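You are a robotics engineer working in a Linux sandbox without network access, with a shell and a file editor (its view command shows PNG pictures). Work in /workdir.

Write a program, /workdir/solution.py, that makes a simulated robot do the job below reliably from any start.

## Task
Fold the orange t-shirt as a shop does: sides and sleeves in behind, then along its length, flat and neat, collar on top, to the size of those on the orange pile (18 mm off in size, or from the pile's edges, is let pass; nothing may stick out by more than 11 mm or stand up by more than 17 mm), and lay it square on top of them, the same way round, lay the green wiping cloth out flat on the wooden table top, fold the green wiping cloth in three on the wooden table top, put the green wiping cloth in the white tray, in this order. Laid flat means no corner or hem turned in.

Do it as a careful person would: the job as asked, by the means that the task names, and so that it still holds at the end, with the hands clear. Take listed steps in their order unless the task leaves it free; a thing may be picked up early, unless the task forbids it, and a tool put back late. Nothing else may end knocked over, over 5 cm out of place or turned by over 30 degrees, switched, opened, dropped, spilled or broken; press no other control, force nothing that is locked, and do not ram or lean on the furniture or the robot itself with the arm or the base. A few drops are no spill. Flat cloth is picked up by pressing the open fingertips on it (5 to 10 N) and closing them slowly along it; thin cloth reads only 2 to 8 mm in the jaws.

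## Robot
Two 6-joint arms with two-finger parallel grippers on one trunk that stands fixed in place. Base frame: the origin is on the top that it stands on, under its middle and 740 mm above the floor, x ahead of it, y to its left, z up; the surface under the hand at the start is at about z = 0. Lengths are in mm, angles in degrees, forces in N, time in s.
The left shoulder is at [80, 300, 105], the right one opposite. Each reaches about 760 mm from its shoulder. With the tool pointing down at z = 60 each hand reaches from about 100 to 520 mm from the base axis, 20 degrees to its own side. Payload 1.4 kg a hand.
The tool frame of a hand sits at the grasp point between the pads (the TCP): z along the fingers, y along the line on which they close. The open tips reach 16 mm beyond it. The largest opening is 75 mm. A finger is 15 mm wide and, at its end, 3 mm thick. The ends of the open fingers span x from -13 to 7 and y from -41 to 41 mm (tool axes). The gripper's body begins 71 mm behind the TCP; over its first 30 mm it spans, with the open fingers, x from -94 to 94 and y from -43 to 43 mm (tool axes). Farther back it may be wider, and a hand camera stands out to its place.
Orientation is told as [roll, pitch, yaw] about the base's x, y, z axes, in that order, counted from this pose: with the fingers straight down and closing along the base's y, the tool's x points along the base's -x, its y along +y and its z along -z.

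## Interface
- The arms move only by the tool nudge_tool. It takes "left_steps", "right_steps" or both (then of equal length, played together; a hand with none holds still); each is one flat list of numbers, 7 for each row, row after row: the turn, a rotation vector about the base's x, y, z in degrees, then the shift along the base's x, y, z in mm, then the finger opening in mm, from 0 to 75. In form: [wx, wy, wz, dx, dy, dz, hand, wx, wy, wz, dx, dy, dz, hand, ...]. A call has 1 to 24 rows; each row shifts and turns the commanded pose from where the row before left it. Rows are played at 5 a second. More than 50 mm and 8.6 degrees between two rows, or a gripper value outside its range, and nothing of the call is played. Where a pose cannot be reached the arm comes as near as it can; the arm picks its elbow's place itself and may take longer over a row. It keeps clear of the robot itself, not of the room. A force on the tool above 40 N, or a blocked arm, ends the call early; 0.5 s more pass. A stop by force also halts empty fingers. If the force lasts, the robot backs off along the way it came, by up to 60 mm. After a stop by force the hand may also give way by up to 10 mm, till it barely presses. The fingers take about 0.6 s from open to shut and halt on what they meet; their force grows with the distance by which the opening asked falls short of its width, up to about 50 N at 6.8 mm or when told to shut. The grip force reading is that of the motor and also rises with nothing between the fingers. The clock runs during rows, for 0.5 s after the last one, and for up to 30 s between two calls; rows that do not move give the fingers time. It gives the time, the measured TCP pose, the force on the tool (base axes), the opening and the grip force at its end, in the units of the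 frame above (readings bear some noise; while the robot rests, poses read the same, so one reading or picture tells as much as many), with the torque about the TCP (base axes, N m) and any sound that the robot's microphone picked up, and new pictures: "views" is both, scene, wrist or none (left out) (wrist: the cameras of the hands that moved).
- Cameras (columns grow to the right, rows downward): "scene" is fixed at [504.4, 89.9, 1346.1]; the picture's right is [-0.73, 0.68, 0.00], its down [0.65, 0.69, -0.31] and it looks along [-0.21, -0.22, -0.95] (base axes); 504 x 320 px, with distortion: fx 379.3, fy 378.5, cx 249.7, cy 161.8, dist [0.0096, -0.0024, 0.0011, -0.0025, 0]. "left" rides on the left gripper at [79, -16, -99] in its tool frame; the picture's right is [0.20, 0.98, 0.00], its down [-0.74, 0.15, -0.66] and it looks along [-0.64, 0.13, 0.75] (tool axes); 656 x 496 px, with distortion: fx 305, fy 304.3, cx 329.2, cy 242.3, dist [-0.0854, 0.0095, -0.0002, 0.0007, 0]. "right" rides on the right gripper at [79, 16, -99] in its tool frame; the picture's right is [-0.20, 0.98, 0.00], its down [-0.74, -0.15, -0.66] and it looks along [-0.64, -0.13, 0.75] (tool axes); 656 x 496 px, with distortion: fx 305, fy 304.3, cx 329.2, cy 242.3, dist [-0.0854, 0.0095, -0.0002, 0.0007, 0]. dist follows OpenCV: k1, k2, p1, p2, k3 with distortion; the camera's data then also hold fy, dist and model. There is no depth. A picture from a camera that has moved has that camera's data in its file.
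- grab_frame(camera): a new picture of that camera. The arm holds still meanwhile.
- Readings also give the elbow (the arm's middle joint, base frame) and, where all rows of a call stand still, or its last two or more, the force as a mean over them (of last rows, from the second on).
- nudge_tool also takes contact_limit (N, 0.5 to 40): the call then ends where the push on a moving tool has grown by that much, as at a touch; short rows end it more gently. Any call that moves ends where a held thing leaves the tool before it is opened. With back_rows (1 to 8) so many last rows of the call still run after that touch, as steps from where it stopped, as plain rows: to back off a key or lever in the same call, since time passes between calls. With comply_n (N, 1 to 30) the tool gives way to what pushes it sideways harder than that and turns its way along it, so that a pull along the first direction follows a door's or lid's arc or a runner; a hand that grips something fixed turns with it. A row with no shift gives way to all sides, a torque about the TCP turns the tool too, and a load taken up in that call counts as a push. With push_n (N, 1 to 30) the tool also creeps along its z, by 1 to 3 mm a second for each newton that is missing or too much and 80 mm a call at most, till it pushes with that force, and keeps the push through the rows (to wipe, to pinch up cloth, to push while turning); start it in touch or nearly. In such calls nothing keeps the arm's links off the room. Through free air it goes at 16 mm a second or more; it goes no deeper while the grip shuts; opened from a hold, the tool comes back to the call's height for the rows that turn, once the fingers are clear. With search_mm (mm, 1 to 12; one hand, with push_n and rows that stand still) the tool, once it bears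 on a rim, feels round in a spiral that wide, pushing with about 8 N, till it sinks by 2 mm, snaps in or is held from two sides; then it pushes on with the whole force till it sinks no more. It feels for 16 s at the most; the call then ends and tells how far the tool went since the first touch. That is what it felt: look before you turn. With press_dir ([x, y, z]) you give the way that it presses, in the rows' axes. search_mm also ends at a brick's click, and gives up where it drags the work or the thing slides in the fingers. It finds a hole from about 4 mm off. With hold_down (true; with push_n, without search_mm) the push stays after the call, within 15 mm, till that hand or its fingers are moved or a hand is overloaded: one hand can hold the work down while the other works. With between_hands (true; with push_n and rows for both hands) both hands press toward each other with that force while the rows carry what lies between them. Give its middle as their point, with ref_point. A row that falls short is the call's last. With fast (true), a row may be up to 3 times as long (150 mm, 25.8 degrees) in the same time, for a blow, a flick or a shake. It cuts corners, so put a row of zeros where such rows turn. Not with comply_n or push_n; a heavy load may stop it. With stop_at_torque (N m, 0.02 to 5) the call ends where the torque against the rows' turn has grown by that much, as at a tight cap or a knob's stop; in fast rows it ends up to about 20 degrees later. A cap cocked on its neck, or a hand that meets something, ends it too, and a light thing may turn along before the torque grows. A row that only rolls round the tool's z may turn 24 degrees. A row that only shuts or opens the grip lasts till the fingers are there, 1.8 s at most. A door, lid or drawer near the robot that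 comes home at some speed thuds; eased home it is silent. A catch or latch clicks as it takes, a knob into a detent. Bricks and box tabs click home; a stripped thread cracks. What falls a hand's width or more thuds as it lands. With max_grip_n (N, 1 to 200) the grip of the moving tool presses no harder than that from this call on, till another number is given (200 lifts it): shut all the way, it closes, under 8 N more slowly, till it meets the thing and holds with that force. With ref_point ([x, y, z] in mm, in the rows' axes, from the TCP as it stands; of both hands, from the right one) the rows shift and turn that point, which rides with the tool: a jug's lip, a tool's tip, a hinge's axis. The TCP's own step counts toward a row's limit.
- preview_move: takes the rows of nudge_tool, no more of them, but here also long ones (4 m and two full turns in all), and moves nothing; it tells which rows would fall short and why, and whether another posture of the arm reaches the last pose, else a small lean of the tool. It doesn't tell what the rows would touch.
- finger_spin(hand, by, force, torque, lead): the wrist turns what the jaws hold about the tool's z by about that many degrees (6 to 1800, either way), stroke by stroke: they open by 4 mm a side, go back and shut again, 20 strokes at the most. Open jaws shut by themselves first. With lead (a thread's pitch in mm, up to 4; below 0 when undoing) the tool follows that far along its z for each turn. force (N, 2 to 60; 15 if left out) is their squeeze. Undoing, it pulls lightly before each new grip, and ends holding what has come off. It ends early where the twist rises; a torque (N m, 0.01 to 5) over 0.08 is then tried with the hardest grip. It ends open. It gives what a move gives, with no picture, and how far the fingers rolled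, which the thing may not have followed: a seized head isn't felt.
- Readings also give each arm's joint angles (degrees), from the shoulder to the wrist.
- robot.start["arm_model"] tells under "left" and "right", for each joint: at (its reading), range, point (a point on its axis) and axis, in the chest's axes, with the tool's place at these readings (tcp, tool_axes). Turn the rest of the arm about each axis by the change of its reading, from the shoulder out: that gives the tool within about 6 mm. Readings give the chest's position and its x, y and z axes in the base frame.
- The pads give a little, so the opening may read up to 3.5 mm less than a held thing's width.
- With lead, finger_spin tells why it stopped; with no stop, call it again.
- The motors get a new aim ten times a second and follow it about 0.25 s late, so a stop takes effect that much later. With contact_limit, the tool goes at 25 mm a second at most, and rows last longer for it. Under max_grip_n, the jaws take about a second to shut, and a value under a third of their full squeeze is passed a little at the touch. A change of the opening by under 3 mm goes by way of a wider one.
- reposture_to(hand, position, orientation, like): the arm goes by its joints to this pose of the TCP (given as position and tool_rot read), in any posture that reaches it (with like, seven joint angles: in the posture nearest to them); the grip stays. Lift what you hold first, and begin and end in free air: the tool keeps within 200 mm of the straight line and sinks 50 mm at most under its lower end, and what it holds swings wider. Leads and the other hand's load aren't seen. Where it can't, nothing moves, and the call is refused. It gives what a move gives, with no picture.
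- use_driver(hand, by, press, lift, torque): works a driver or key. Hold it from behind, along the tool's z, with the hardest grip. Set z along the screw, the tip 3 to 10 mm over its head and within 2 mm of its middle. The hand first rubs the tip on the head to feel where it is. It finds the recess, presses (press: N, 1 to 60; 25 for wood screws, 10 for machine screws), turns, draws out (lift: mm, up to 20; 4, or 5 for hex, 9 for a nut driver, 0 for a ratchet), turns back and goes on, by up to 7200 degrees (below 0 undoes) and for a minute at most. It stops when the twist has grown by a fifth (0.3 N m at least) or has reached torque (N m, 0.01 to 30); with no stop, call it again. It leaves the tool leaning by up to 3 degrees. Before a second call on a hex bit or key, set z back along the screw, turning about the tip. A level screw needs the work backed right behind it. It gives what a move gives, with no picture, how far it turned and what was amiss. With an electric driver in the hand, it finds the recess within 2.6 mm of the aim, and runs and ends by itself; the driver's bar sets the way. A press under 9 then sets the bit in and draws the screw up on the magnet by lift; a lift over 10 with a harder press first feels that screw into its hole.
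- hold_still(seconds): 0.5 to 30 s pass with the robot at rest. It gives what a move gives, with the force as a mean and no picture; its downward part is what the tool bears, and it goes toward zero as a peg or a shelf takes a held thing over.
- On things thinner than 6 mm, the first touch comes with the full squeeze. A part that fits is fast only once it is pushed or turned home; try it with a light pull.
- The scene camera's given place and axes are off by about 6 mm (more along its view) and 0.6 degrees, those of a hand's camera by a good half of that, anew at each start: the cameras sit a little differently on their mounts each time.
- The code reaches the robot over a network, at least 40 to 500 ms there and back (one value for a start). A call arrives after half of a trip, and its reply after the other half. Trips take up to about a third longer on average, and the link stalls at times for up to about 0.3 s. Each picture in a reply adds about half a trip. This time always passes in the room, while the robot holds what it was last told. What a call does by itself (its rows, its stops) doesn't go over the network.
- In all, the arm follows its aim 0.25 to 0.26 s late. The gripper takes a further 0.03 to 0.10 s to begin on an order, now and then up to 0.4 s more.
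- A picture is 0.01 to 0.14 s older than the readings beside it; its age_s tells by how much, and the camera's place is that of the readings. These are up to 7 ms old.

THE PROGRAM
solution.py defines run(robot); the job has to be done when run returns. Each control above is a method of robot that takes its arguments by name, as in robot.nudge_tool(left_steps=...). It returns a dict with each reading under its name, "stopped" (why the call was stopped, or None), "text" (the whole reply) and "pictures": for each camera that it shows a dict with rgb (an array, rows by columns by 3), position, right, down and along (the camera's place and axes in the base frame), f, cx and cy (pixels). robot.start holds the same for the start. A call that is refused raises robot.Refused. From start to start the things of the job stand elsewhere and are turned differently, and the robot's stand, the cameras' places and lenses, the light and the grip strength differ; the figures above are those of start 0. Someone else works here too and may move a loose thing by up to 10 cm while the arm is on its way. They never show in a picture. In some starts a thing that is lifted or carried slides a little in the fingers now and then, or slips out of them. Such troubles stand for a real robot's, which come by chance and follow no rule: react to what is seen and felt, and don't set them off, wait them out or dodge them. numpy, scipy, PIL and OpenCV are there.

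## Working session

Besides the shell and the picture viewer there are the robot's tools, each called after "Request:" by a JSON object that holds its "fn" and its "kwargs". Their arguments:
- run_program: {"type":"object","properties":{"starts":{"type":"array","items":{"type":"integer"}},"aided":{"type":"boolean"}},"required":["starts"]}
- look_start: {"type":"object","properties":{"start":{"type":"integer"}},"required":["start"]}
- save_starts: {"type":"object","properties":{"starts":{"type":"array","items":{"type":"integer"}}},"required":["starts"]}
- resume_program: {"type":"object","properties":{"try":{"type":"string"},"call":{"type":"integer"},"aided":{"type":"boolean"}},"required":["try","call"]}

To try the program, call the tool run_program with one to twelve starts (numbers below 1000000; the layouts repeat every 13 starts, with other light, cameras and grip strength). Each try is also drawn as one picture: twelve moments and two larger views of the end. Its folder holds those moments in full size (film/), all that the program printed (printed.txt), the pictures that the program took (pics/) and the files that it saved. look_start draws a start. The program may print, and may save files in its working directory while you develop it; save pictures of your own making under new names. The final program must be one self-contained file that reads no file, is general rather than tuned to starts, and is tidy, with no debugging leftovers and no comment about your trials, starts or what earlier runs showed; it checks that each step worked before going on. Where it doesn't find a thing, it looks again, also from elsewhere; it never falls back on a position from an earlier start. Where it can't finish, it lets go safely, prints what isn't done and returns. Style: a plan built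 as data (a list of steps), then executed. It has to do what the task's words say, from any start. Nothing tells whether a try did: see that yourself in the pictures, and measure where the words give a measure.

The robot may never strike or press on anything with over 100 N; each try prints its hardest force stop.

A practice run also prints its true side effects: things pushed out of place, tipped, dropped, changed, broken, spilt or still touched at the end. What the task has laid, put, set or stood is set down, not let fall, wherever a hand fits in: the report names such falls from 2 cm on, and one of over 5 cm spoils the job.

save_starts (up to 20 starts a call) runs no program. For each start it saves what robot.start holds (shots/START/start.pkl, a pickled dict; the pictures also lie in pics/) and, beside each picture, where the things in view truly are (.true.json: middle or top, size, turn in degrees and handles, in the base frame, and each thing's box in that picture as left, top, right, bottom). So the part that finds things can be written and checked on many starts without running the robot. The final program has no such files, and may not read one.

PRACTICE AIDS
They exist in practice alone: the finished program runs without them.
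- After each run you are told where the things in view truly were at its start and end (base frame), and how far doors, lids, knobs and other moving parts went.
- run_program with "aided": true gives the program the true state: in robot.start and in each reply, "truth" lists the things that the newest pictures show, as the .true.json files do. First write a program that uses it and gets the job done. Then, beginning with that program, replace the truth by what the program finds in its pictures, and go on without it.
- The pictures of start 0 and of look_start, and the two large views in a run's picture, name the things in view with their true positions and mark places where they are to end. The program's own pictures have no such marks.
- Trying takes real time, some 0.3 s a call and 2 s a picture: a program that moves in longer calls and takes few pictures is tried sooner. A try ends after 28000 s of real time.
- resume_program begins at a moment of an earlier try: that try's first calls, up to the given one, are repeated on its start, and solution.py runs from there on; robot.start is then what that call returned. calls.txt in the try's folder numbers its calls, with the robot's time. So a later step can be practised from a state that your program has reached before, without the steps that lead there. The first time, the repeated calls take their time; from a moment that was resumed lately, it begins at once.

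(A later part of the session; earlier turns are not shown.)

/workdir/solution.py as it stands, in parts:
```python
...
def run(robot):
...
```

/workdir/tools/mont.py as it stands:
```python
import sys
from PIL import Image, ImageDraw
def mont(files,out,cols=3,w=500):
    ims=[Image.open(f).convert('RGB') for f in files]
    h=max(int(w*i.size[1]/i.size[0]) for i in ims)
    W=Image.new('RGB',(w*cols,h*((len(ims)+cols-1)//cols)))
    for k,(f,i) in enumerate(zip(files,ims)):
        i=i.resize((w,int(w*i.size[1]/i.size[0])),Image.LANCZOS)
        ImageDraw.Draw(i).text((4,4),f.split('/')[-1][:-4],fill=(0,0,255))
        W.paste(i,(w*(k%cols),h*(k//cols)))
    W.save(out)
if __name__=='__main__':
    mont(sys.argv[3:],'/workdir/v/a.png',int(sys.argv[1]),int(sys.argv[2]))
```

Request:
{"fn": "run_program", "kwargs": {"starts": [3,9,16,22,29,35], "aided": true}}

```text
start 3: the program ran to its end; ended at 52 s after 28 calls; force stops 0; side effects: none; picture: runs/006_start3/film.png
truly, at the start (base frame, mm): orange t-shirt middle [391.0, -249.0, 2.0], its own corners (two of the hem, then the upper outer ends) [[651.0, -67.0, 2.0], [651.0, -431.0, 3.0], [264.0, -524.0, 3.0], [264.0, 26.0, 3.0]], the middle of its top edge [167.0, -249.0, 2.0], 100% lying open; green wiping cloth middle [98.0, -620.0, 20.0], its own corners [[127.0, -715.0, 5.0], [67.0, -678.0, 1.0], [-25.0, -602.0, 4.0], [180.0, -660.0, 1.0]], 23% lying open; wooden table top top [290.0, -159.0, 0.0], turned 90.0 degrees; wiper tray top [240.0, 226.0, 4.0], turned 90.0 degrees; white tray middle [240.0, 226.0, 13.0], turned 90.0 degrees; folded orange t-shirt middle [515.0, 91.0, 31.0], turned 91.0 degrees; folded orange t-shirt middle [518.0, 99.0, 10.0], turned 89.0 degrees
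truly, at the end (base frame, mm): orange t-shirt middle [403.0, -248.0, 5.0], its own corners (two of the hem, then the upper outer ends) [[647.0, -195.0, 16.0], [653.0, -311.0, 17.0], [311.0, -492.0, 1.0], [307.0, 0.0, 4.0]], the middle of its top edge [177.0, -251.0, 2.0], 80% lying open; green wiping cloth middle [98.0, -620.0, 20.0], its own corners [[127.0, -715.0, 5.0], [67.0, -678.0, 1.0], [-25.0, -602.0, 4.0], [180.0, -660.0, 1.0]], 23% lying open; wooden table top top [290.0, -159.0, 0.0], turned 90.0 degrees; wiper tray top [240.0, 226.0, 4.0], turned 90.0 degrees; white tray middle [240.0, 226.0, 13.0], turned 90.0 degrees; folded orange t-shirt middle [515.0, 91.0, 31.0], turned 91.0 degrees; folded orange t-shirt middle [518.0, 99.0, 10.0], turned 89.0 degrees
] err[19.  11.2 31.3] rot[ 1.7 -5.4  0.1] F[1.7 0.4 3.3] w30.1 
 10 shut     t=17.1 |r [636.6 -83.1  11.8] err[27.3 12.8 42.5] rot[ 2.4 -8.1  0. ] F[1.9 0.3 8.8] w2.0 
 11 arc      t=20.3 |r [ 634.4 -199.4   22.4] err[-0.6  1.6  4. ] rot[-1.  -1.1  0.3] F[-5.4  0.2 -0.5] w2.1 
 12 release  t=22.0 |r [ 625.  -209.7   75.1] err[ 2.2  5.  -2. ] rot[-0.4 -0.5 -0.2] F[-3.1  0.5 -0.6] w30.0 
 13 park     t=24.3 |l [261.5 299.7 199.6] err[ 1.5 -0.3 -0.4] rot[-0.1  0.3  0.1] F[-0.4 -1.1  0.5] w74.8 |r [ 113.6 -492.2  200.4] err[1.9 1.  0.4] rot[-0.5 -0.5  0.2] F[ 1.1 -1.   0.6] w30.0 
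h [635. -87.] [ 635. -201.] [[645.0, -193.0, 19.0], [655.0, -421.0, 2.0], [267.0, -517.0, 2.0], [312.0, 2.0, 3.0]] [173.0, -241.0, 2.0] 30.0
 15 above    t=26.6 |r [ 266.4 -497.4   52.3] err[-0.6  1.6  2.3] rot[-0.4 -0.7 -0.4] F[1.  0.4 1.3] w30.0 
 16 press    t=27.8 |r [ 268.8 -497.7    2.8] err[ 1.9 -1.3  5.5] rot[-1.1 -0.7 -0.1] F[-0.9 -1.2  3.6] w30.0 
 17 shut     t=30.2 |r [ 268.6 -497.1    2.6] err[ 1.9 -1.9  8. ] rot[-1.3 -0.7 -0.1] F[-0.2  0.1  5. ] w0.0 
 18 arc      t=34.1 |r [ 266.3 -207.4   13.5] err[-0.7  1.6  1.7] rot[0.7 0.1 0.1] F[-1.6  0.4  0.1] w0.0 
 19 release  t=36.0 |r [ 267.1 -194.4   67.1] err[ 0.1 -0.4 -5.7] rot[-0.6  0.5  0.2] F[-0.2 -0.7 -1.3] w29.9 
 20 park     t=38.3 |l [261.  300.  199.2] err[ 1.  -0.  -0.8] rot[-0.1  0.4  0.1] F[ 0.4  0.5 -0.2] w74.8 |r [ 116.6 -491.4  199. ] err[ 4.8  1.8 -1. ] rot[-0.4  0.7 -0. ] F[-0.2 -0.6  0.7] w29.9 
s [ 267. -499.] [ 267. -209.] [[642.0, -193.0, 18.0], [655.0, -424.0, 2.0], [269.0, -514.0, 1.0], [308.0, 1.0, 3.0]] [176.0, -249.0, 2.0] 30.0
 22 above    t=41.1 |r [ 637.7 -405.4   48.9] err[ 2.7  5.6 -1.1] rot[-0.3  0.1 -0.4] F[-5.8  1.4 -1.9] w29.9 
 23 press    t=42.4 |r [ 634.9 -405.9   10.2] err[15.6  2.5 25.4] rot[-0.7 -4.4 -0.1] F[ 2.6 -0.4  6.6] w29.9 
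 24 shut     t=44.3 |r [ 634.2 -406.3    9.4] err[21.9  0.9 34.7] rot[-0.9 -6.4 -0.1] F[-3.2  1.2  4.2] w3.5 
 25 arc      t=47.7 |r [ 635.8 -295.1   23.1] err[0.8 1.9 5.5] rot[ 0.6 -0.5  0.2] F[2.8 1.7 0.3] w3.3 
 26 release  t=49.4 |r [ 624.4 -282.3   76.3] err[3.5 1.5 0.7] rot[ 0.7 -0.9  0.4] F[ 0.3 -0.6 -0.8] w30.4 
 27 park     t=51.7 |l [260.9 300.1 198.8] err[ 0.9  0.1 -1.2] rot[-0.   0.4  0.1] F[0.  0.1 0.4] w74.8 |r [ 111.2 -496.2  200.5] err[-0.6 -3.1  0.5] rot[-0.8  0.6  0.4] F[ 0.1 -0.5  0.5] w30.4 
h [ 635. -411.] [ 635. -297.] [[647.0, -195.0, 16.0], [653.0, -311.0, 17.0], [311.0, -492.0, 1.0], [307.0, 0.0, 4.0]] [177.0, -251.0, 2.0] 28.0
409

start 9: the program ran to its end; ended at 53 s after 28 calls; force stops 0; side effects: none; picture: runs/006_start9/film.png
truly, at the start (base frame, mm): orange t-shirt middle [391.0, -249.0, 2.0], its own corners (two of the hem, then the upper outer ends) [[651.0, -67.0, 2.0], [651.0, -431.0, 3.0], [264.0, -524.0, 3.0], [264.0, 26.0, 3.0]], the middle of its top edge [167.0, -249.0, 2.0], 100% lying open; green wiping cloth middle [108.0, -633.0, 19.0], its own corners [[140.0, -733.0, 1.0], [83.0, -700.0, 1.0], [9.0, -638.0, 3.0], [177.0, -663.0, 3.0]], 27% lying open; wooden table top top [290.0, -159.0, 0.0], turned 90.0 degrees; wiper tray top [240.0, 226.0, 4.0], turned 90.0 degrees; folded orange t-shirt middle [502.0, 145.0, 31.0], turned 99.0 degrees; white tray middle [240.0, 226.0, 13.0], turned 90.0 degrees; folded orange t-shirt middle [499.0, 147.0, 10.0], turned 97.0 degrees
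truly, at the end (base frame, mm): orange t-shirt middle [412.0, -246.0, 5.0], its own corners (two of the hem, then the upper outer ends) [[664.0, -190.0, 12.0], [662.0, -293.0, 19.0], [321.0, -496.0, 2.0], [311.0, 17.0, 2.0]], the middle of its top edge [187.0, -245.0, 2.0], 80% lying open; green wiping cloth middle [108.0, -633.0, 19.0], its own corners [[140.0, -733.0, 1.0], [83.0, -700.0, 1.0], [9.0, -638.0, 3.0], [177.0, -663.0, 3.0]], 27% lying open; wooden table top top [290.0, -159.0, 0.0], turned 90.0 degrees; wiper tray top [240.0, 226.0, 4.0], turned 90.0 degrees; white tray middle [240.0, 226.0, 13.0], turned 90.0 degrees; folded orange t-shirt middle [502.0, 145.0, 31.0], turned 99.0 degrees; folded orange t-shirt middle [499.0, 147.0, 10.0], turned 97.0 degrees
0.4  3.1  7.1] rot[ 0.8 -0.2  0.3] F[0.2 0.8 2.2] w30.4 
 10 shut     t=18.5 |r [266.5  -2.6   0.3] err[-0.5  1.8  8.6] rot[ 0.6 -0.2  0.3] F[0.7 0.3 4.4] w0.1 
 11 arc      t=22.2 |r [ 268.1 -290.3   16.5] err[ 1.1 -1.3  3.5] rot[-0.7 -0.3  0.1] F[0.2 0.6 0.6] w0.1 
 12 release  t=24.2 |r [ 265.  -302.3   70.3] err[-2.   1.7 -3.6] rot[ 0.3  1.  -0. ] F[-0.3  0.5 -1.5] w30.0 
 13 park     t=25.9 |l [259.4 300.  199.5] err[-0.7 -0.  -0.5] rot[-0.2  0.6  0. ] F[ 0.3 -0.6  1.2] w75.1 |r [ 113.1 -492.6  195.4] err[ 1.2  0.6 -4.6] rot[0.5 0.  0.6] F[ 0.4 -0.2 -1.9] w30.0 
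s [267.   1.] [ 267. -289.] [[657.0, -194.0, 11.0], [656.0, -422.0, 2.0], [268.0, -519.0, 2.0], [313.0, 18.0, 1.0]] [181.0, -241.0, 2.0] 29.0
 15 above    t=28.4 |r [ 633.  -409.2   52. ] err[-2.   1.8  2. ] rot[ 0.1  0.8 -0. ] F[-5.2  1.4 -2.2] w30.0 
 16 press    t=29.6 |r [ 627.9 -409.4    2.5] err[ 8.6 -1.  17.7] rot[-0.3 -2.6 -0.2] F[-1.4  0.   3.3] w30.0 
 17 shut     t=31.6 |r [ 627.8 -407.4    2.4] err[15.5 -0.1 27.7] rot[-0.1 -4.8  0.2] F[ 2.  -0.3  7.3] w2.6 
 18 arc      t=34.8 |r [ 635.1 -296.9   24.9] err[0.1 0.1 7.3] rot[ 1.  -0.4  0. ] F[ 2.6 -0.1  0.6] w2.3 
 19 release  t=36.5 |r [ 618.2 -285.2   59. ] err[ -2.8  -1.5 -16.5] rot[0.1 2.1 0.1] F[-0.6 -0.5 -1.2] w29.5 
 20 park     t=38.9 |l [259.6 300.  199.3] err[-0.5 -0.  -0.7] rot[-0.2  0.6  0. ] F[1.4 0.8 1.2] w75.1 |r [ 113.  -496.9  201.9] err[ 1.1 -3.7  1.9] rot[-0.5  0.3 -0.1] F[ 0.1 -0.7  0.7] w29.5 
h [ 635. -411.] [ 635. -297.] [[664.0, -190.0, 12.0], [662.0, -293.0, 19.0], [321.0, -496.0, 2.0], [311.0, 17.0, 2.0]] [187.0, -246.0, 2.0] 31.0
 22 above    t=41.2 |r [ 266.2 -498.1   52.8] err[-0.8  0.9  2.8] rot[ 0.1 -0.5 -0.8] F[-0.7  0.8  1. ] w29.5 
 23 press    t=42.4 |r [ 267.9 -498.2    1.4] err[ 1.  -1.9  4.1] rot[-0.6 -0.4 -0.6] F[-0.4  0.6  2.1] w29.5 
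 24 shut     t=44.3 |r [ 268.8 -500.1    0.8] err[ 2.1 -4.9  6.2] rot[-1.3 -0.5 -0.3] F[-1.9 -0.6  3.5] w0.0 
 25 arc      t=48.1 |r [ 265.8 -208.7   15.3] err[-1.2  0.3  3.4] rot[ 0.5  0.1 -0. ] F[ 0.7 -0.6  0.1] w0.0 
 26 release  t=50.0 |r [ 266.1 -196.8   67.8] err[-0.9 -2.8 -5. ] rot[-0.8  0.4  0.2] F[ 0.5 -0.5 -1. ] w29.5 
 27 park     t=52.4 |l [259.5 300.1 199.2] err[-0.6  0.1 -0.8] rot[-0.2  0.6  0. ] F[0.  0.2 0.6] w75.1 |r [ 113.2 -492.5  197.9] err[ 1.3  0.7 -2.1] rot[0.3 0.4 0.1] F[ 0.1 -0.4  2.7] w29.5 
s [ 267. -499.] [ 267. -209.] [[664.0, -190.0, 12.0], [662.0, -293.0, 19.0], [321.0, -496.0, 2.0], [311.0, 17.0, 2.0]] [187.0, -245.0, 2.0] 31.0
256

start 16: the program ran to its end; ended at 52 s after 28 calls; force stops 0; side effects: none; picture: runs/006_start16/film.png
truly, at the start (base frame, mm): orange t-shirt middle [391.0, -249.0, 2.0], its own corners (two of the hem, then the upper outer ends) [[651.0, -67.0, 2.0], [651.0, -431.0, 3.0], [264.0, -524.0, 3.0], [264.0, 26.0, 3.0]], the middle of its top edge [167.0, -249.0, 2.0], 100% lying open; green wiping cloth middle [98.0, -620.0, 20.0], its own corners [[127.0, -715.0, 5.0], [67.0, -678.0, 1.0], [-25.0, -602.0, 4.0], [180.0, -660.0, 1.0]], 23% lying open; wooden table top top [290.0, -159.0, 0.0], turned 90.0 degrees; wiper tray top [240.0, 226.0, 4.0], turned 90.0 degrees; white tray middle [240.0, 226.0, 13.0], turned 90.0 degrees; folded orange t-shirt middle [515.0, 91.0, 31.0], turned 91.0 degrees; folded orange t-shirt middle [518.0, 99.0, 10.0], turned 89.0 degrees
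truly, at the end (base frame, mm): orange t-shirt middle [406.0, -248.0, 5.0], its own corners (two of the hem, then the upper outer ends) [[659.0, -156.0, 10.0], [646.0, -311.0, 17.0], [307.0, -493.0, 1.0], [297.0, 11.0, 2.0]], the middle of its top edge [184.0, -250.0, 2.0], 86% lying open; green wiping cloth middle [98.0, -620.0, 20.0], its own corners [[127.0, -715.0, 5.0], [67.0, -678.0, 1.0], [-25.0, -602.0, 4.0], [180.0, -660.0, 1.0]], 23% lying open; wooden table top top [290.0, -159.0, 0.0], turned 90.0 degrees; wiper tray top [240.0, 226.0, 4.0], turned 90.0 degrees; white tray middle [240.0, 226.0, 13.0], turned 90.0 degrees; folded orange t-shirt middle [515.0, 91.0, 31.0], turned 91.0 degrees; folded orange t-shirt middle [518.0, 99.0, 10.0], turned 89.0 degrees
5] rot[ 1.7 -4.9  0.2] F[-4.2 -1.6  3.3] w30.1 
 10 shut     t=18.5 |r [633.7 -86.8  11.3] err[24.3  9.2 42. ] rot[ 2.5 -7.2  0.2] F[-0.4 -0.4  4.2] w3.1 
 11 arc      t=21.7 |r [ 635.5 -197.4   25. ] err[0.5 3.6 6.7] rot[ 0.1 -0.9  0.7] F[-3.8 -0.4 -1.1] w3.1 
 12 release  t=23.6 |r [ 623.  -200.6   94.9] err[ 2.1  0.4 15. ] rot[ 0.4 -2.1  0.4] F[-2.9 -1.1 -0.7] w30.0 
 13 park     t=26.1 |l [261.1 299.3 199.9] err[ 1.2 -0.7 -0.1] rot[-0.1 -0.1  0.1] F[ 0.4 -0.5  1.4] w74.9 |r [ 114.8 -494.6  203.8] err[ 3.1 -1.4  3.8] rot[-0.8 -0.1 -0.1] F[ 0.2 -0.6  1.7] w30.0 
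h [635. -87.] [ 635. -201.] [[647.0, -189.0, 9.0], [657.0, -421.0, 2.0], [269.0, -518.0, 2.0], [307.0, 11.0, 1.0]] [180.0, -241.0, 2.0] 37.0
 15 above    t=28.3 |r [ 263.6 -500.3   51. ] err[-3.4 -1.3  1. ] rot[-0.3  0.3 -0.7] F[-0.9  0.6 -0.2] w30.0 
 16 press    t=29.6 |r [ 266.7 -501.     2.7] err[-0.1 -4.7  5.4] rot[-0.9 -0.6 -0.2] F[-0.3 -0.3  4. ] w30.0 
 17 shut     t=31.5 |r [ 266.7 -500.     2.5] err[-0.1 -4.8  7.9] rot[-1.2 -0.3 -0.1] F[ 0.3 -0.6  5.8] w0.0 
 18 arc      t=35.3 |r [ 270.  -208.3   17.1] err[3.  0.7 5.3] rot[ 0.9 -0.3  0.1] F[ 0.  -0.5  0.2] w0.0 
 19 release  t=37.1 |r [ 263.7 -211.3   71.7] err[-3.3 -2.3 -5.2] rot[0.1 0.9 0.1] F[-0.4 -0.5 -1.2] w30.2 
 20 park     t=39.2 |l [260.9 299.4 199.7] err[ 1.  -0.6 -0.3] rot[-0.1 -0.   0.1] F[-0.7 -0.3  0.1] w74.9 |r [ 112.4 -493.5  192.4] err[ 0.7 -0.3 -7.6] rot[ 0.7  0.4 -0.2] F[-0.6  0.   0.2] w30.2 
s [ 267. -499.] [ 267. -209.] [[644.0, -188.0, 9.0], [657.0, -424.0, 2.0], [269.0, -517.0, 1.0], [297.0, 11.0, 2.0]] [184.0, -249.0, 2.0] 37.0
 22 above    t=41.6 |r [ 634.2 -406.7   47.9] err[-0.8  4.3 -2.1] rot[-0.2  0.6 -0.4] F[-4.6  1.7 -2.1] w30.2 
 23 press    t=42.9 |r [ 635.4 -408.9   10.5] err[16.1 -0.5 25.6] rot[-0.7 -4.5 -0.1] F[ 3.3 -0.1  5.3] w30.2 
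 24 shut     t=44.8 |r [ 634.2 -408.1    9.7] err[21.9 -0.8 35. ] rot[-0.6 -6.2  0.2] F[-0.6  0.   5.4] w1.8 
 25 arc      t=47.9 |r [ 635.7 -301.1   23.6] err[ 0.7 -4.1  6. ] rot[ 0.3 -0.6  0.2] F[-3.6 -0.3 -0.9] w1.8 
 26 release  t=49.8 |r [ 623.9 -299.8   89.5] err[ 2.  -2.8  9.9] rot[ 0.2 -1.6  0.1] F[-1.4  0.7  0.1] w30.4 
 27 park     t=52.1 |l [260.8 299.5 199.5] err[ 0.9 -0.5 -0.5] rot[-0.1 -0.   0.1] F[ 0.2 -0.8 -0.3] w74.9 |r [ 110.  -500.6  207.6] err[-1.7 -7.4  7.6] rot[-0.7  0.5  0. ] F[-0.3  0.2  0.5] w30.4 
h [ 635. -411.] [ 635. -297.] [[659.0, -156.0, 10.0], [646.0, -311.0, 17.0], [307.0, -493.0, 1.0], [297.0, 11.0, 2.0]] [184.0, -250.0, 2.0] 34.0
384

start 22: the program ran to its end; ended at 52 s after 28 calls; force stops 0; side effects: none; picture: runs/006_start22/film.png
truly, at the start (base frame, mm): orange t-shirt middle [391.0, -249.0, 2.0], its own corners (two of the hem, then the upper outer ends) [[651.0, -67.0, 2.0], [651.0, -431.0, 3.0], [264.0, -524.0, 3.0], [264.0, 26.0, 3.0]], the middle of its top edge [167.0, -249.0, 2.0], 100% lying open; green wiping cloth middle [108.0, -633.0, 19.0], its own corners [[140.0, -733.0, 1.0], [83.0, -700.0, 1.0], [9.0, -638.0, 3.0], [177.0, -663.0, 3.0]], 27% lying open; wooden table top top [290.0, -159.0, 0.0], turned 90.0 degrees; wiper tray top [240.0, 226.0, 4.0], turned 90.0 degrees; folded orange t-shirt middle [502.0, 145.0, 31.0], turned 99.0 degrees; white tray middle [240.0, 226.0, 13.0], turned 90.0 degrees; folded orange t-shirt middle [499.0, 147.0, 10.0], turned 97.0 degrees
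truly, at the end (base frame, mm): orange t-shirt middle [398.0, -221.0, 6.0], its own corners (two of the hem, then the upper outer ends) [[652.0, -195.0, 14.0], [648.0, -339.0, 8.0], [276.0, -193.0, 19.0], [307.0, 11.0, 1.0]], the middle of its top edge [175.0, -237.0, 2.0], 67% lying open; green wiping cloth middle [108.0, -633.0, 19.0], its own corners [[140.0, -733.0, 1.0], [83.0, -700.0, 1.0], [9.0, -638.0, 3.0], [177.0, -663.0, 3.0]], 27% lying open; wooden table top top [290.0, -159.0, 0.0], turned 90.0 degrees; wiper tray top [240.0, 226.0, 4.0], turned 90.0 degrees; white tray middle [240.0, 226.0, 13.0], turned 90.0 degrees; folded orange t-shirt middle [502.0, 145.0, 31.0], turned 99.0 degrees; folded orange t-shirt middle [499.0, 147.0, 10.0], turned 97.0 degrees
  5.8 25.2] rot[ 1.6 -4.3  0.3] F[2.  1.4 5.4] w29.4 
 10 shut     t=18.1 |r [628.9 -88.2   5.3] err[19.6  7.8 36. ] rot[ 2.  -6.1  0.1] F[1.4 0.7 4.3] w4.0 
 11 arc      t=21.4 |r [ 632.6 -201.    19.8] err[-2.4  0.   1.5] rot[-0.8 -0.2  0.1] F[-0.4  1.2 -1.2] w3.6 
 12 release  t=23.1 |r [ 621.6 -212.6   68.7] err[-1.2  2.1 -8.4] rot[-0.2  0.5 -0.2] F[ 4.3 -0.6 -0.6] w29.7 
 13 park     t=25.4 |l [257.9 297.2 200. ] err[-2.3 -2.8  0. ] rot[-0.3  0.5 -0.2] F[ 0.4 -0.3  0.4] w75.1 |r [ 113.6 -497.3  202.5] err[ 1.6 -4.2  2.5] rot[-0.3 -0.5 -0.1] F[ 0.5 -1.1  1.2] w29.7 
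h [635. -87.] [ 635. -201.] [[654.0, -194.0, 14.0], [654.0, -414.0, 2.0], [267.0, -512.0, 2.0], [310.0, 12.0, 1.0]] [174.0, -236.0, 2.0] 27.0
 15 above    t=27.7 |r [ 267.6 -503.    53.7] err[ 0.6 -4.   3.7] rot[-0.1 -0.7 -0.7] F[-0.3  0.4  0.6] w29.7 
 16 press    t=28.9 |r [ 267.1 -501.3    2.4] err[ 0.3 -4.9  5.1] rot[-0.5 -0.6 -0.2] F[ 0.8 -1.3  4.6] w29.6 
 17 shut     t=30.8 |r [ 267.  -497.4    2.4] err[ 0.3 -2.2  7.8] rot[-0.5 -0.2 -0.1] F[0.4 0.4 7.4] w1.4 
 18 arc      t=34.5 |r [ 265.4 -210.3   14.8] err[-1.6 -1.3  2.9] rot[ 0.4  0.7 -0.2] F[-0.5 -2.1  0.6] w0.9 
 19 release  t=36.4 |r [ 266.  -197.6   68.1] err[-1.  -3.6 -4.7] rot[-0.6  0.7  0.3] F[-0.6 -0.1 -1. ] w30.4 
 20 park     t=38.7 |l [257.6 297.3 199.8] err[-2.6 -2.7 -0.2] rot[-0.3  0.6 -0.2] F[-0.1  0.1  1.1] w75.1 |r [ 114.1 -496.9  196.8] err[ 2.1 -3.7 -3.2] rot[0.6 0.5 0.1] F[-0.1  1.1 -2. ] w30.4 
s [ 267. -499.] [ 267. -209.] [[652.0, -195.0, 14.0], [648.0, -344.0, 8.0], [276.0, -193.0, 19.0], [307.0, 11.0, 1.0]] [175.0, -237.0, 2.0] 26.0
 22 above    t=41.1 |r [ 627.2 -404.    39.5] err[ -7.8   7.  -10.5] rot[0.2 1.1 0. ] F[-5.   1.4 -2.3] w30.4 
 23 press    t=42.3 |r [ 628.7 -407.7    2.2] err[ 9.4  0.7 17.3] rot[-0.2 -3.4 -0.1] F[-4.1  2.4  1.9] w30.3 
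 24 shut     t=44.2 |r [ 627.8 -411.3    0.9] err[15.6 -4.1 26.1] rot[-1.2 -4.7 -0.1] F[-3.6 -0.4  2.6] w0.1 
 25 arc      t=47.4 |r [ 635.7 -297.    21.6] err[0.7 0.  4. ] rot[ 0.4 -0.2  0.4] F[-5.6 -1.5  0.2] w0.1 
 26 release  t=49.3 |r [ 618.2 -285.1   60.8] err[ -3.7  -1.6 -15.2] rot[0.1 1.7 0.2] F[ 2.7  0.7 -0.7] w29.8 
 27 park     t=51.7 |l [257.7 297.4 199.6] err[-2.5 -2.6 -0.4] rot[-0.3  0.6 -0.2] F[1.1 0.  1.3] w75.1 |r [ 116.9 -498.7  204.5] err[ 4.9 -5.5  4.5] rot[-0.4  0.2 -0.2] F[0.8 1.1 1.6] w29.8 
h [ 635. -411.] [ 635. -297.] [[652.0, -195.0, 14.0], [648.0, -339.0, 8.0], [276.0, -193.0, 19.0], [307.0, 11.0, 1.0]] [175.0, -237.0, 2.0] 26.0
327

start 29: the program ran to its end; ended at 55 s after 28 calls; force stops 0; side effects: none; picture: runs/006_start29/film.png
truly, at the start (base frame, mm): orange t-shirt middle [391.0, -249.0, 2.0], its own corners (two of the hem, then the upper outer ends) [[651.0, -67.0, 2.0], [651.0, -431.0, 3.0], [264.0, -524.0, 3.0], [264.0, 26.0, 3.0]], the middle of its top edge [167.0, -249.0, 2.0], 100% lying open; green wiping cloth middle [98.0, -620.0, 20.0], its own corners [[127.0, -715.0, 5.0], [67.0, -678.0, 1.0], [-25.0, -602.0, 4.0], [180.0, -660.0, 1.0]], 23% lying open; wooden table top top [290.0, -159.0, 0.0], turned 90.0 degrees; wiper tray top [240.0, 226.0, 4.0], turned 90.0 degrees; white tray middle [240.0, 226.0, 13.0], turned 90.0 degrees; folded orange t-shirt middle [515.0, 91.0, 31.0], turned 91.0 degrees; folded orange t-shirt middle [518.0, 99.0, 10.0], turned 89.0 degrees
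truly, at the end (base frame, mm): orange t-shirt middle [398.0, -228.0, 6.0], its own corners (two of the hem, then the upper outer ends) [[658.0, -177.0, 13.0], [605.0, -426.0, 3.0], [270.0, -218.0, 27.0], [301.0, 10.0, 1.0]], the middle of its top edge [184.0, -248.0, 2.0], 71% lying open; green wiping cloth middle [98.0, -620.0, 20.0], its own corners [[127.0, -715.0, 5.0], [67.0, -678.0, 1.0], [-25.0, -602.0, 4.0], [180.0, -660.0, 1.0]], 23% lying open; wooden table top top [290.0, -159.0, 0.0], turned 90.0 degrees; wiper tray top [240.0, 226.0, 4.0], turned 90.0 degrees; white tray middle [240.0, 226.0, 13.0], turned 90.0 degrees; folded orange t-shirt middle [515.0, 91.0, 31.0], turned 91.0 degrees; folded orange t-shirt middle [518.0, 99.0, 10.0], turned 89.0 degrees
r[12.8  3.4 31.3] rot[ 1.4 -4.4  0.2] F[0.5 1.  1.8] w29.7 
 10 shut     t=19.4 |r [630.4 -89.2  11.2] err[21.   6.8 41.9] rot[ 2.2 -6.5 -0. ] F[0.1 0.1 6.7] w3.8 
 11 arc      t=22.6 |r [ 632.3 -199.    21.1] err[-2.7  2.   2.8] rot[-0.7 -0.   0.5] F[-4.3  0.7  1.4] w3.9 
 12 release  t=24.3 |r [ 622.6 -214.6   82.5] err[-0.2  0.1  5.4] rot[-0.4 -0.9 -0.1] F[-2.1  0.5 -1.3] w29.6 
 13 park     t=26.7 |l [262.9 299.6 202.1] err[ 2.7 -0.2  2.1] rot[-0.1 -0.2  0.1] F[ 0.8 -0.3  1.3] w75.0 |r [ 117.7 -499.   201.8] err[ 5.7 -5.7  1.8] rot[-0.3 -0.7  0.2] F[ 0.7 -0.3  1.6] w29.6 
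h [635. -87.] [ 635. -201.] [[657.0, -187.0, 13.0], [656.0, -420.0, 2.0], [267.0, -518.0, 2.0], [306.0, 13.0, 1.0]] [179.0, -240.0, 2.0] 34.0
 15 above    t=29.0 |r [ 267.9 -499.    51.2] err[0.9 0.  1.2] rot[-0.4 -0.8 -0.7] F[-1.   0.9  0. ] w29.6 
 16 press    t=30.3 |r [ 268.7 -499.     2.5] err[ 1.9 -2.7  5.2] rot[-1.  -0.8 -0.3] F[-0.4  0.1  3.2] w29.6 
 17 shut     t=32.2 |r [ 268.  -498.3    3. ] err[ 1.3 -3.1  8.4] rot[-1.2 -0.6 -0.2] F[ 0.6 -1.3  5.2] w1.7 
 18 arc      t=36.8 |r [ 267.5 -207.4   16.5] err[0.5 1.6 4.6] rot[ 1.3 -0.  -0.3] F[0.1 0.4 1. ] w1.7 
 19 release  t=38.8 |r [ 267.3 -194.4   66.9] err[ 0.3 -0.4 -5.9] rot[-0.5  0.9 -0.1] F[-0.1 -0.1 -0.5] w29.5 
 20 park     t=41.1 |l [262.5 299.5 201.2] err[ 2.3 -0.3  1.2] rot[-0.1 -0.   0.1] F[0.8 0.  0.5] w75.0 |r [ 116.  -495.   204.5] err[ 4.  -1.7  4.5] rot[ 0.1  0.3 -0. ] F[ 1.  -0.9  0.6] w29.5 
s [ 267. -499.] [ 267. -209.] [[652.0, -194.0, 13.0], [608.0, -419.0, 3.0], [268.0, -218.0, 27.0], [301.0, 10.0, 1.0]] [184.0, -248.0, 2.0] 34.0
 22 above    t=43.6 |r [ 629.7 -407.7   44.8] err[-5.3  3.3 -5.2] rot[-0.4  0.4 -0.4] F[-5.  3. -2.] w29.5 
 23 press    t=44.9 |r [ 632.9 -408.7   10.9] err[13.5 -0.2 26. ] rot[-0.5 -4.6  0. ] F[ 2.8 -1.2  6.2] w29.5 
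 24 shut     t=46.8 |r [ 632.  -407.3    9.7] err[19.7 -0.1 35. ] rot[-0.4 -6.2  0.3] F[ 1.3 -0.3  8.1] w0.0 
 25 arc      t=50.0 |r [ 633.8 -298.    18.4] err[-1.2 -1.   0.8] rot[ 0.6 -0.   0.4] F[-5.  -2.1 -0.5] w0.0 
 26 release  t=51.9 |r [ 620.5 -285.2   77.7] err[-1.4 -1.7  1.7] rot[ 0.6 -0.3  0.2] F[ 0.6  0.3 -1.1] w29.3 
 27 park     t=54.4 |l [262.1 299.8 200.8] err[ 1.9 -0.   0.8] rot[-0.1 -0.   0.1] F[0.1 0.4 1.3] w75.0 |r [ 109.1 -496.4  199.6] err[-2.8 -3.1 -0.4] rot[-0.7  0.3  0.1] F[0.6 0.2 0.5] w29.3 
h [ 635. -411.] [ 635. -297.] [[658.0, -177.0, 13.0], [605.0, -426.0, 3.0], [270.0, -218.0, 27.0], [301.0, 10.0, 1.0]] [184.0, -248.0, 2.0] 36.0
447

start 35: the program ran to its end; ended at 49 s after 28 calls; force stops 0; side effects: none; picture: runs/006_start35/film.png
truly, at the start (base frame, mm): orange t-shirt middle [391.0, -249.0, 2.0], its own corners (two of the hem, then the upper outer ends) [[651.0, -67.0, 2.0], [651.0, -431.0, 3.0], [264.0, -524.0, 3.0], [264.0, 26.0, 3.0]], the middle of its top edge [167.0, -249.0, 2.0], 100% lying open; green wiping cloth middle [108.0, -633.0, 19.0], its own corners [[140.0, -733.0, 1.0], [83.0, -700.0, 1.0], [9.0, -638.0, 3.0], [177.0, -663.0, 3.0]], 27% lying open; wooden table top top [290.0, -159.0, 0.0], turned 90.0 degrees; wiper tray top [240.0, 226.0, 4.0], turned 90.0 degrees; folded orange t-shirt middle [502.0, 145.0, 31.0], turned 99.0 degrees; white tray middle [240.0, 226.0, 13.0], turned 90.0 degrees; folded orange t-shirt middle [499.0, 147.0, 10.0], turned 97.0 degrees
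truly, at the end (base frame, mm): orange t-shirt middle [397.0, -268.0, 6.0], its own corners (two of the hem, then the upper outer ends) [[653.0, -171.0, 8.0], [648.0, -314.0, 18.0], [308.0, -488.0, 2.0], [273.0, -247.0, 21.0]], the middle of its top edge [170.0, -241.0, 2.0], 66% lying open; green wiping cloth middle [108.0, -633.0, 19.0], its own corners [[140.0, -733.0, 1.0], [83.0, -700.0, 1.0], [9.0, -638.0, 3.0], [177.0, -663.0, 3.0]], 27% lying open; wooden table top top [290.0, -159.0, 0.0], turned 90.0 degrees; wiper tray top [240.0, 226.0, 4.0], turned 90.0 degrees; white tray middle [240.0, 226.0, 13.0], turned 90.0 degrees; folded orange t-shirt middle [502.0, 145.0, 31.0], turned 99.0 degrees; folded orange t-shirt middle [499.0, 147.0, 10.0], turned 97.0 degrees
4.7 22.8] rot[ 1.1 -3.5  0.3] F[-1.7 -0.9  4. ] w30.4 
 10 shut     t=16.8 |r [627.1 -93.6   2.8] err[17.8  2.3 33.6] rot[ 1.2 -5.2 -0.1] F[1.2 0.9 6.9] w0.0 
 11 arc      t=20.0 |r [ 634.2 -200.8   25.1] err[-0.8  0.2  6.8] rot[-0.5 -0.6  0. ] F[2.7 0.1 0. ] w0.0 
 12 release  t=21.7 |r [ 622.6 -213.6   67.7] err[-0.2  1.1 -9.3] rot[-0.3  0.7 -0.2] F[ 2.8 -0.1 -0.3] w30.0 
 13 park     t=24.0 |l [258.8 299.1 199.1] err[-1.1 -1.  -0.9] rot[-0.3  0.4 -0.2] F[ 1.4 -1.   1. ] w75.1 |r [ 116.5 -497.7  201.1] err[ 4.8 -4.6  1.1] rot[-0.5 -0.8  0.1] F[ 0.3 -0.1  1.4] w30.0 
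h [635. -87.] [ 635. -201.] [[650.0, -166.0, 8.0], [646.0, -428.0, 3.0], [262.0, -517.0, 2.0], [270.0, -247.0, 20.0]] [169.0, -241.0, 2.0] 28.0
 15 above    t=25.8 |r [ 301.2 -475.3   52.8] err[-2.8 -1.3  2.8] rot[ 0.3 -0.2 -0.6] F[-0.4  1.8 -0.6] w30.0 
 16 press    t=27.0 |r [ 306.  -475.7    3.6] err[ 2.4 -3.9  6.5] rot[-0.5 -0.8 -0.1] F[0.3 0.1 1.6] w30.0 
 17 shut     t=28.9 |r [ 305.8 -475.3    2.6] err[ 2.5 -4.5  8.4] rot[-0.9 -0.8 -0.1] F[ 0.  -1.2  5.2] w1.6 
 18 arc      t=31.8 |r [ 307.2 -231.4   17.1] err[3.2 2.6 5.1] rot[ 1.1 -0.4  0. ] F[-1.2  0.2  1.2] w0.0 
 19 release  t=33.6 |r [ 304.  -224.6   68.7] err[-0.  -5.6 -4.3] rot[-0.7  0.5  0.1] F[ 0.1 -0.2 -1.5] w30.4 
 20 park     t=35.7 |l [258.8 299.  198.8] err[-1.1 -1.1 -1.2] rot[-0.3  0.5 -0.2] F[ 0.  -1.   0.5] w75.1 |r [ 111.4 -495.7  202.2] err[-0.3 -2.6  2.2] rot[-0.3  0.1  0.1] F[ 0.2 -0.7  2.2] w30.4 
s [ 304. -474.] [ 304. -234.] [[650.0, -166.0, 8.0], [646.0, -428.0, 3.0], [266.0, -510.0, 2.0], [271.0, -245.0, 21.0]] [168.0, -238.0, 2.0] 28.0
 22 above    t=38.1 |r [ 629.  -407.6   51.9] err[-6.   3.4  1.9] rot[0. 1. 0.] F[-4.3  2.1 -1.2] w30.4 
 23 press    t=39.7 |r [ 628.3 -408.8    4.4] err[ 8.9 -0.4 19.5] rot[-0.2 -2.9 -0.1] F[ 1.3 -0.6  0.8] w30.4 
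 24 shut     t=41.5 |r [ 627.7 -408.3    2.3] err[15.4 -1.1 27.6] rot[-0.7 -4.6  0.1] F[-2.5  0.7  3. ] w2.0 
 25 arc      t=44.6 |r [ 636.1 -298.4   27.1] err[ 1.1 -1.4  9.5] rot[ 0.6 -0.7 -0.1] F[ 0.2 -0.5  0.6] w2.0 
 26 release  t=46.4 |r [ 619.7 -286.8   56.9] err[ -1.2  -3.  -18.6] rot[0.2 1.9 0.1] F[-2.7  0.2 -1.3] w30.5 
 27 park     t=48.7 |l [258.8 299.1 198.5] err[-1.1 -1.  -1.5] rot[-0.3  0.5 -0.2] F[0.2 0.  0.5] w75.1 |r [ 113.1 -498.   201.7] err[ 1.4 -4.9  1.7] rot[-0.6  0.  -0.1] F[0.  0.3 0.5] w30.5 
h [ 635. -411.] [ 635. -297.] [[653.0, -171.0, 8.0], [648.0, -314.0, 18.0], [308.0, -488.0, 2.0], [273.0, -247.0, 21.0]] [170.0, -241.0, 2.0] 28.0
355
```

```bash
cd /workdir; ls -l --time-style=full-iso runs/006_start*/{solution.py,printed.txt} | cut -c42-51,67-; cat > tools/tops.py <<'E'
import sys,glob
from PIL import Image, ImageDraw
# usage: tops.py width x0,x1,y0,y1 run... ; one row per run
w=int(sys.argv[1]); x0,x1,y0,y1=map(float,sys.argv[2].split(','))
rows=[sorted(glob.glob(r if '*' in r else r+'/top_*.png')) for r in sys.argv[3:]]
box=[int(v/1.5) for v in (450-y1,760-x1,450-y0,760-x0)]
h=int(w*(box[3]-box[1])/(box[2]-box[0]))
W=Image.new('RGB',(w*max(map(len,rows)),h*len(rows)))
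for i,r in enumerate(rows):
    for j,f in enumerate(r):
        im=Image.open(f).crop(box).resize((w,h),Image.LANCZOS)
        ImageDraw.Draw(im).text((3,3),f.split('/')[-2][4:]+' '+f.split('/')[-1][4:-4],fill=(0,0,255)); W.paste(im,(w*j,h*i))
W.save('/workdir/v/a.png')
E
python3 tools/tops.py 260 100,700,-560,60 runs/006_start{3,9,16,22,29,35}; grep -h -E "^ +[23] (press|shut)" runs/006_start*/printed.txt | cut -c1-150
```

```text
 06:09:23. runs/006_start16/printed.txt
 06:02:58. runs/006_start16/solution.py
 06:08:18. runs/006_start22/printed.txt
 06:02:49. runs/006_start22/solution.py
 06:10:27. runs/006_start29/printed.txt
 06:02:59. runs/006_start29/solution.py
 06:09:53. runs/006_start3/printed.txt
 06:03:03. runs/006_start3/solution.py
 06:08:47. runs/006_start35/printed.txt
 06:02:50. runs/006_start35/solution.py
 06:07:07. runs/006_start9/printed.txt
 06:02:50. runs/006_start9/solution.py
  2 press    t=3.0 |r [264.4   3.    5.3] err[-2.7  5.8  9.6] rot[ 1.4 -0.1  0.2] F[-1.5 -0.3  4.3] w30.4 
  3 shut     t=4.9 |r [265.8   2.5   4.5] err[-1.2  6.9 12.8] rot[ 2.1 -0.1 -0. ] F[-0.6  0.3  4.6] w1.4 
  2 press    t=2.8 |r [266.7   1.1   3.4] err[-0.4  3.8  7.7] rot[ 1.2 -0.4 -0.2] F[1.6 1.6 1.8] w30.3 
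  3 shut     t=4.8 |r [267.   -0.5   2.2] err[-0.   3.9 10.5] rot[ 1.4 -0.4 -0.1] F[-0.3 -1.   4.7] w1.0 
  2 press    t=2.9 |r [268.9   1.7   5.4] err[1.8 4.5 9.7] rot[ 1.4 -0.1  0.1] F[0.  0.5 4.6] w29.9 
  3 shut     t=4.8 |r [269.1   1.8   4.7] err[ 2.1  6.2 13. ] rot[ 2.1 -0.1  0.1] F[0.4 1.1 6.3] w1.8 
  2 press    t=2.9 |r [266.9   4.    4.9] err[-0.2  6.7  9.2] rot[ 1.5 -0.3  0.3] F[ 0.3 -0.1  4.4] w30.1 
  3 shut     t=4.8 |r [267.2   3.5   4.4] err[ 0.1  7.9 12.7] rot[ 2.1 -0.3  0.2] F[0.  0.9 6. ] w1.6 
  2 press    t=2.7 |r [304.9 -25.3   2.8] err[1.1 2.  7.2] rot[ 1.2 -0.6  0.1] F[ 0.5 -0.2  4.2] w29.5 
  3 shut     t=4.6 |r [304.3 -26.1   2.8] err[ 0.6  2.6 11.1] rot[ 1.4 -0.5  0.2] F[-1.1 -1.6  4.6] w3.6 
  2 press    t=3.3 |r [629.6 -88.9   6.3] err[12.2  4.2 25.1] rot[ 1.2 -3.8  0.1] F[3.5 1.5 4.6] w30.0 
  3 shut     t=5.2 |r [629.  -89.5   4.8] err[19.7  6.5 35.5] rot[ 1.7 -5.7  0. ] F[-2.8 -1.6  3.2] w4.1 
```

View /workdir/v/a.png

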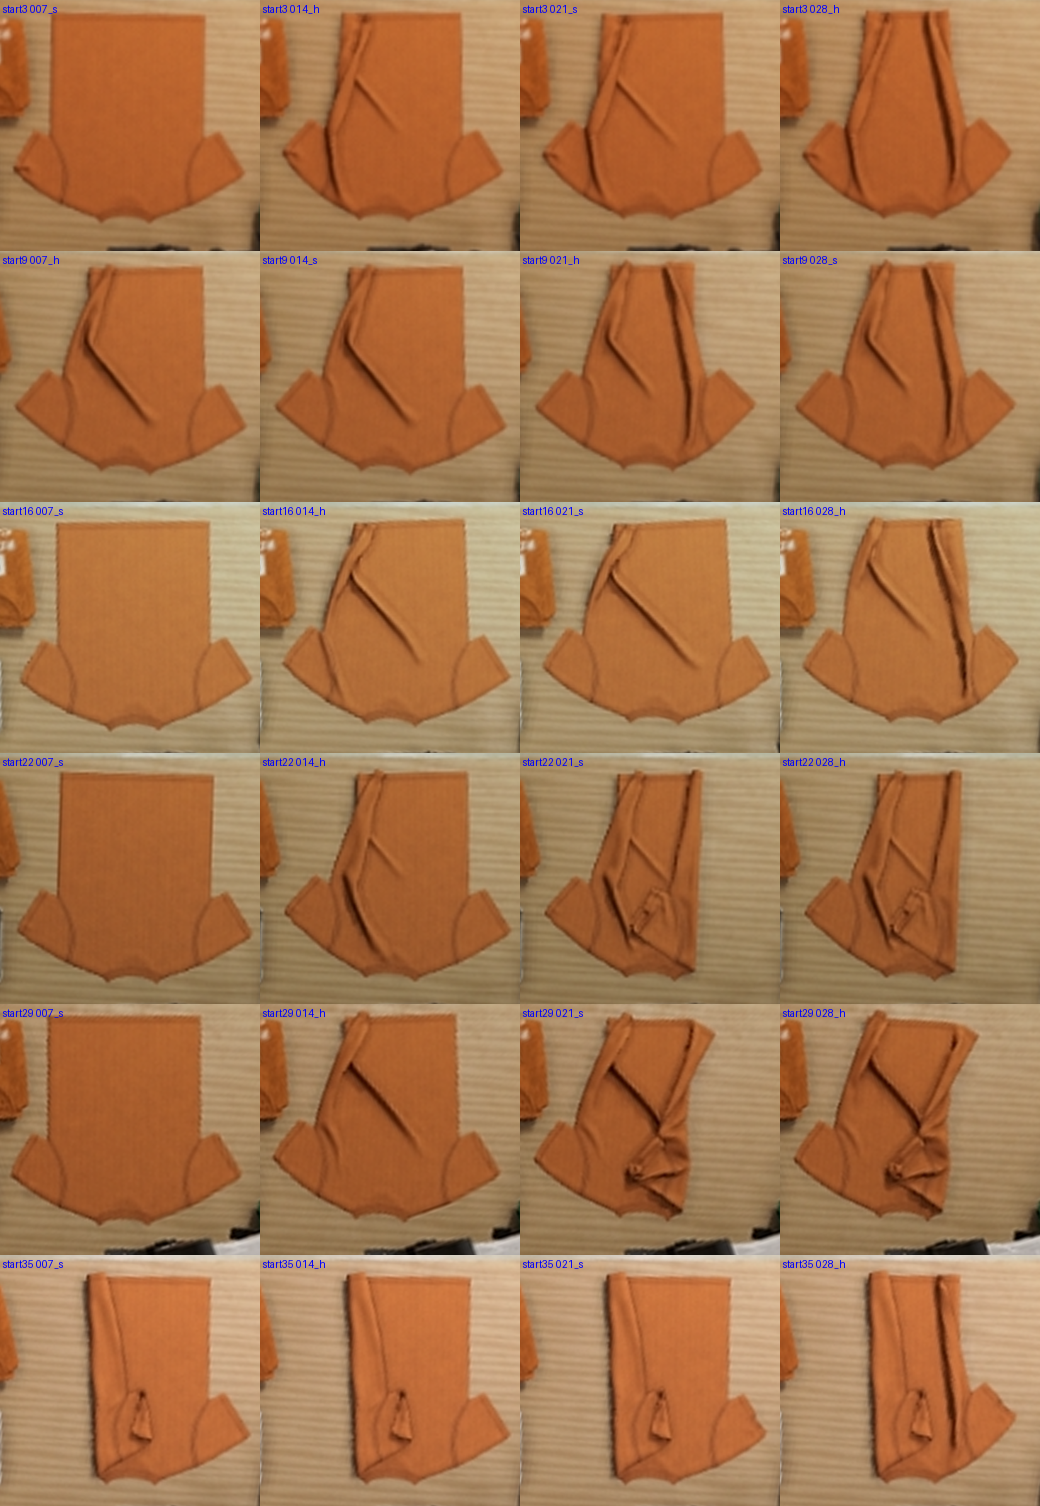

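```bash
cd /workdir; python3 tools/mont.py 4 380 runs/006_start3/pics/00{2,3,4,5}_right.png runs/006_start35/pics/00{2,3,4,5}_right.png runs/006_start22/pics/0{16,17,18,19}_right.png runs/006_start9/pics/0{09,10,11,12}_right.png; grep -h -E "^ +4 arc" runs/006_start*/printed.txt | cut -c1-150
```

```text
  4 arc      t=8.6 |r [ 271.2 -291.5   18.2] err[ 4.2 -2.5  5.3] rot[-0.5 -0.6 -0.1] F[-0.6 -0.3  1.2] w0.0 
  4 arc      t=8.5 |r [ 268.4 -291.7   13.4] err[ 1.4 -2.7  0.5] rot[-0.8 -0.3 -0. ] F[ 0.9 -0.1  0.7] w1.0 
  4 arc      t=9.4 |r [ 269.7 -287.8   14.6] err[2.7 1.2 1.6] rot[-0.6 -0.2  0.3] F[-0.2  0.7  0.6] w0.1 
  4 arc      t=6.3 |r [266.5 -10.6  33.4] err[0. 0. 0.] rot[0. 0. 0.] F[ 0.1 -0.1 -0.6] w0.0 stopped in row 4 (right hand): the held thing left the to
  4 arc      t=7.5 |r [ 306.9 -265.    17.4] err[ 2.9 -1.   4.4] rot[-0.5 -0.4 -0.1] F[-0.1  0.   0.1] w3.6 
  4 arc      t=8.4 |r [ 634.9 -200.1   25. ] err[-0.1  0.9  6.7] rot[-0.6 -0.6  0.5] F[-5.8 -0.1 -0.7] w3.7 Traceback (most recent call last):
  File "/workdir/tools/mont.py", line 13, in <module>
    mont(sys.argv[3:],'/workdir/v/a.png',int(sys.argv[1]),int(sys.argv[2]))
    ~~~~^^^^^^^^^^^^^^^^^^^^^^^^^^^^^^^^^^^^^^^^^^^^^^^^^^^^^^^^^^^^^^^^^^^
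  File "/workdir/tools/mont.py", line 4, in mont
    ims=[Image.open(f).convert('RGB') for f in files]
         ~~~~~~~~~~^^^
    fp = builtins.open(filename, "rb")
FileNotFoundError: [Errno 2] No such file or directory: 'runs/006_start3/pics/005_right.png'
```

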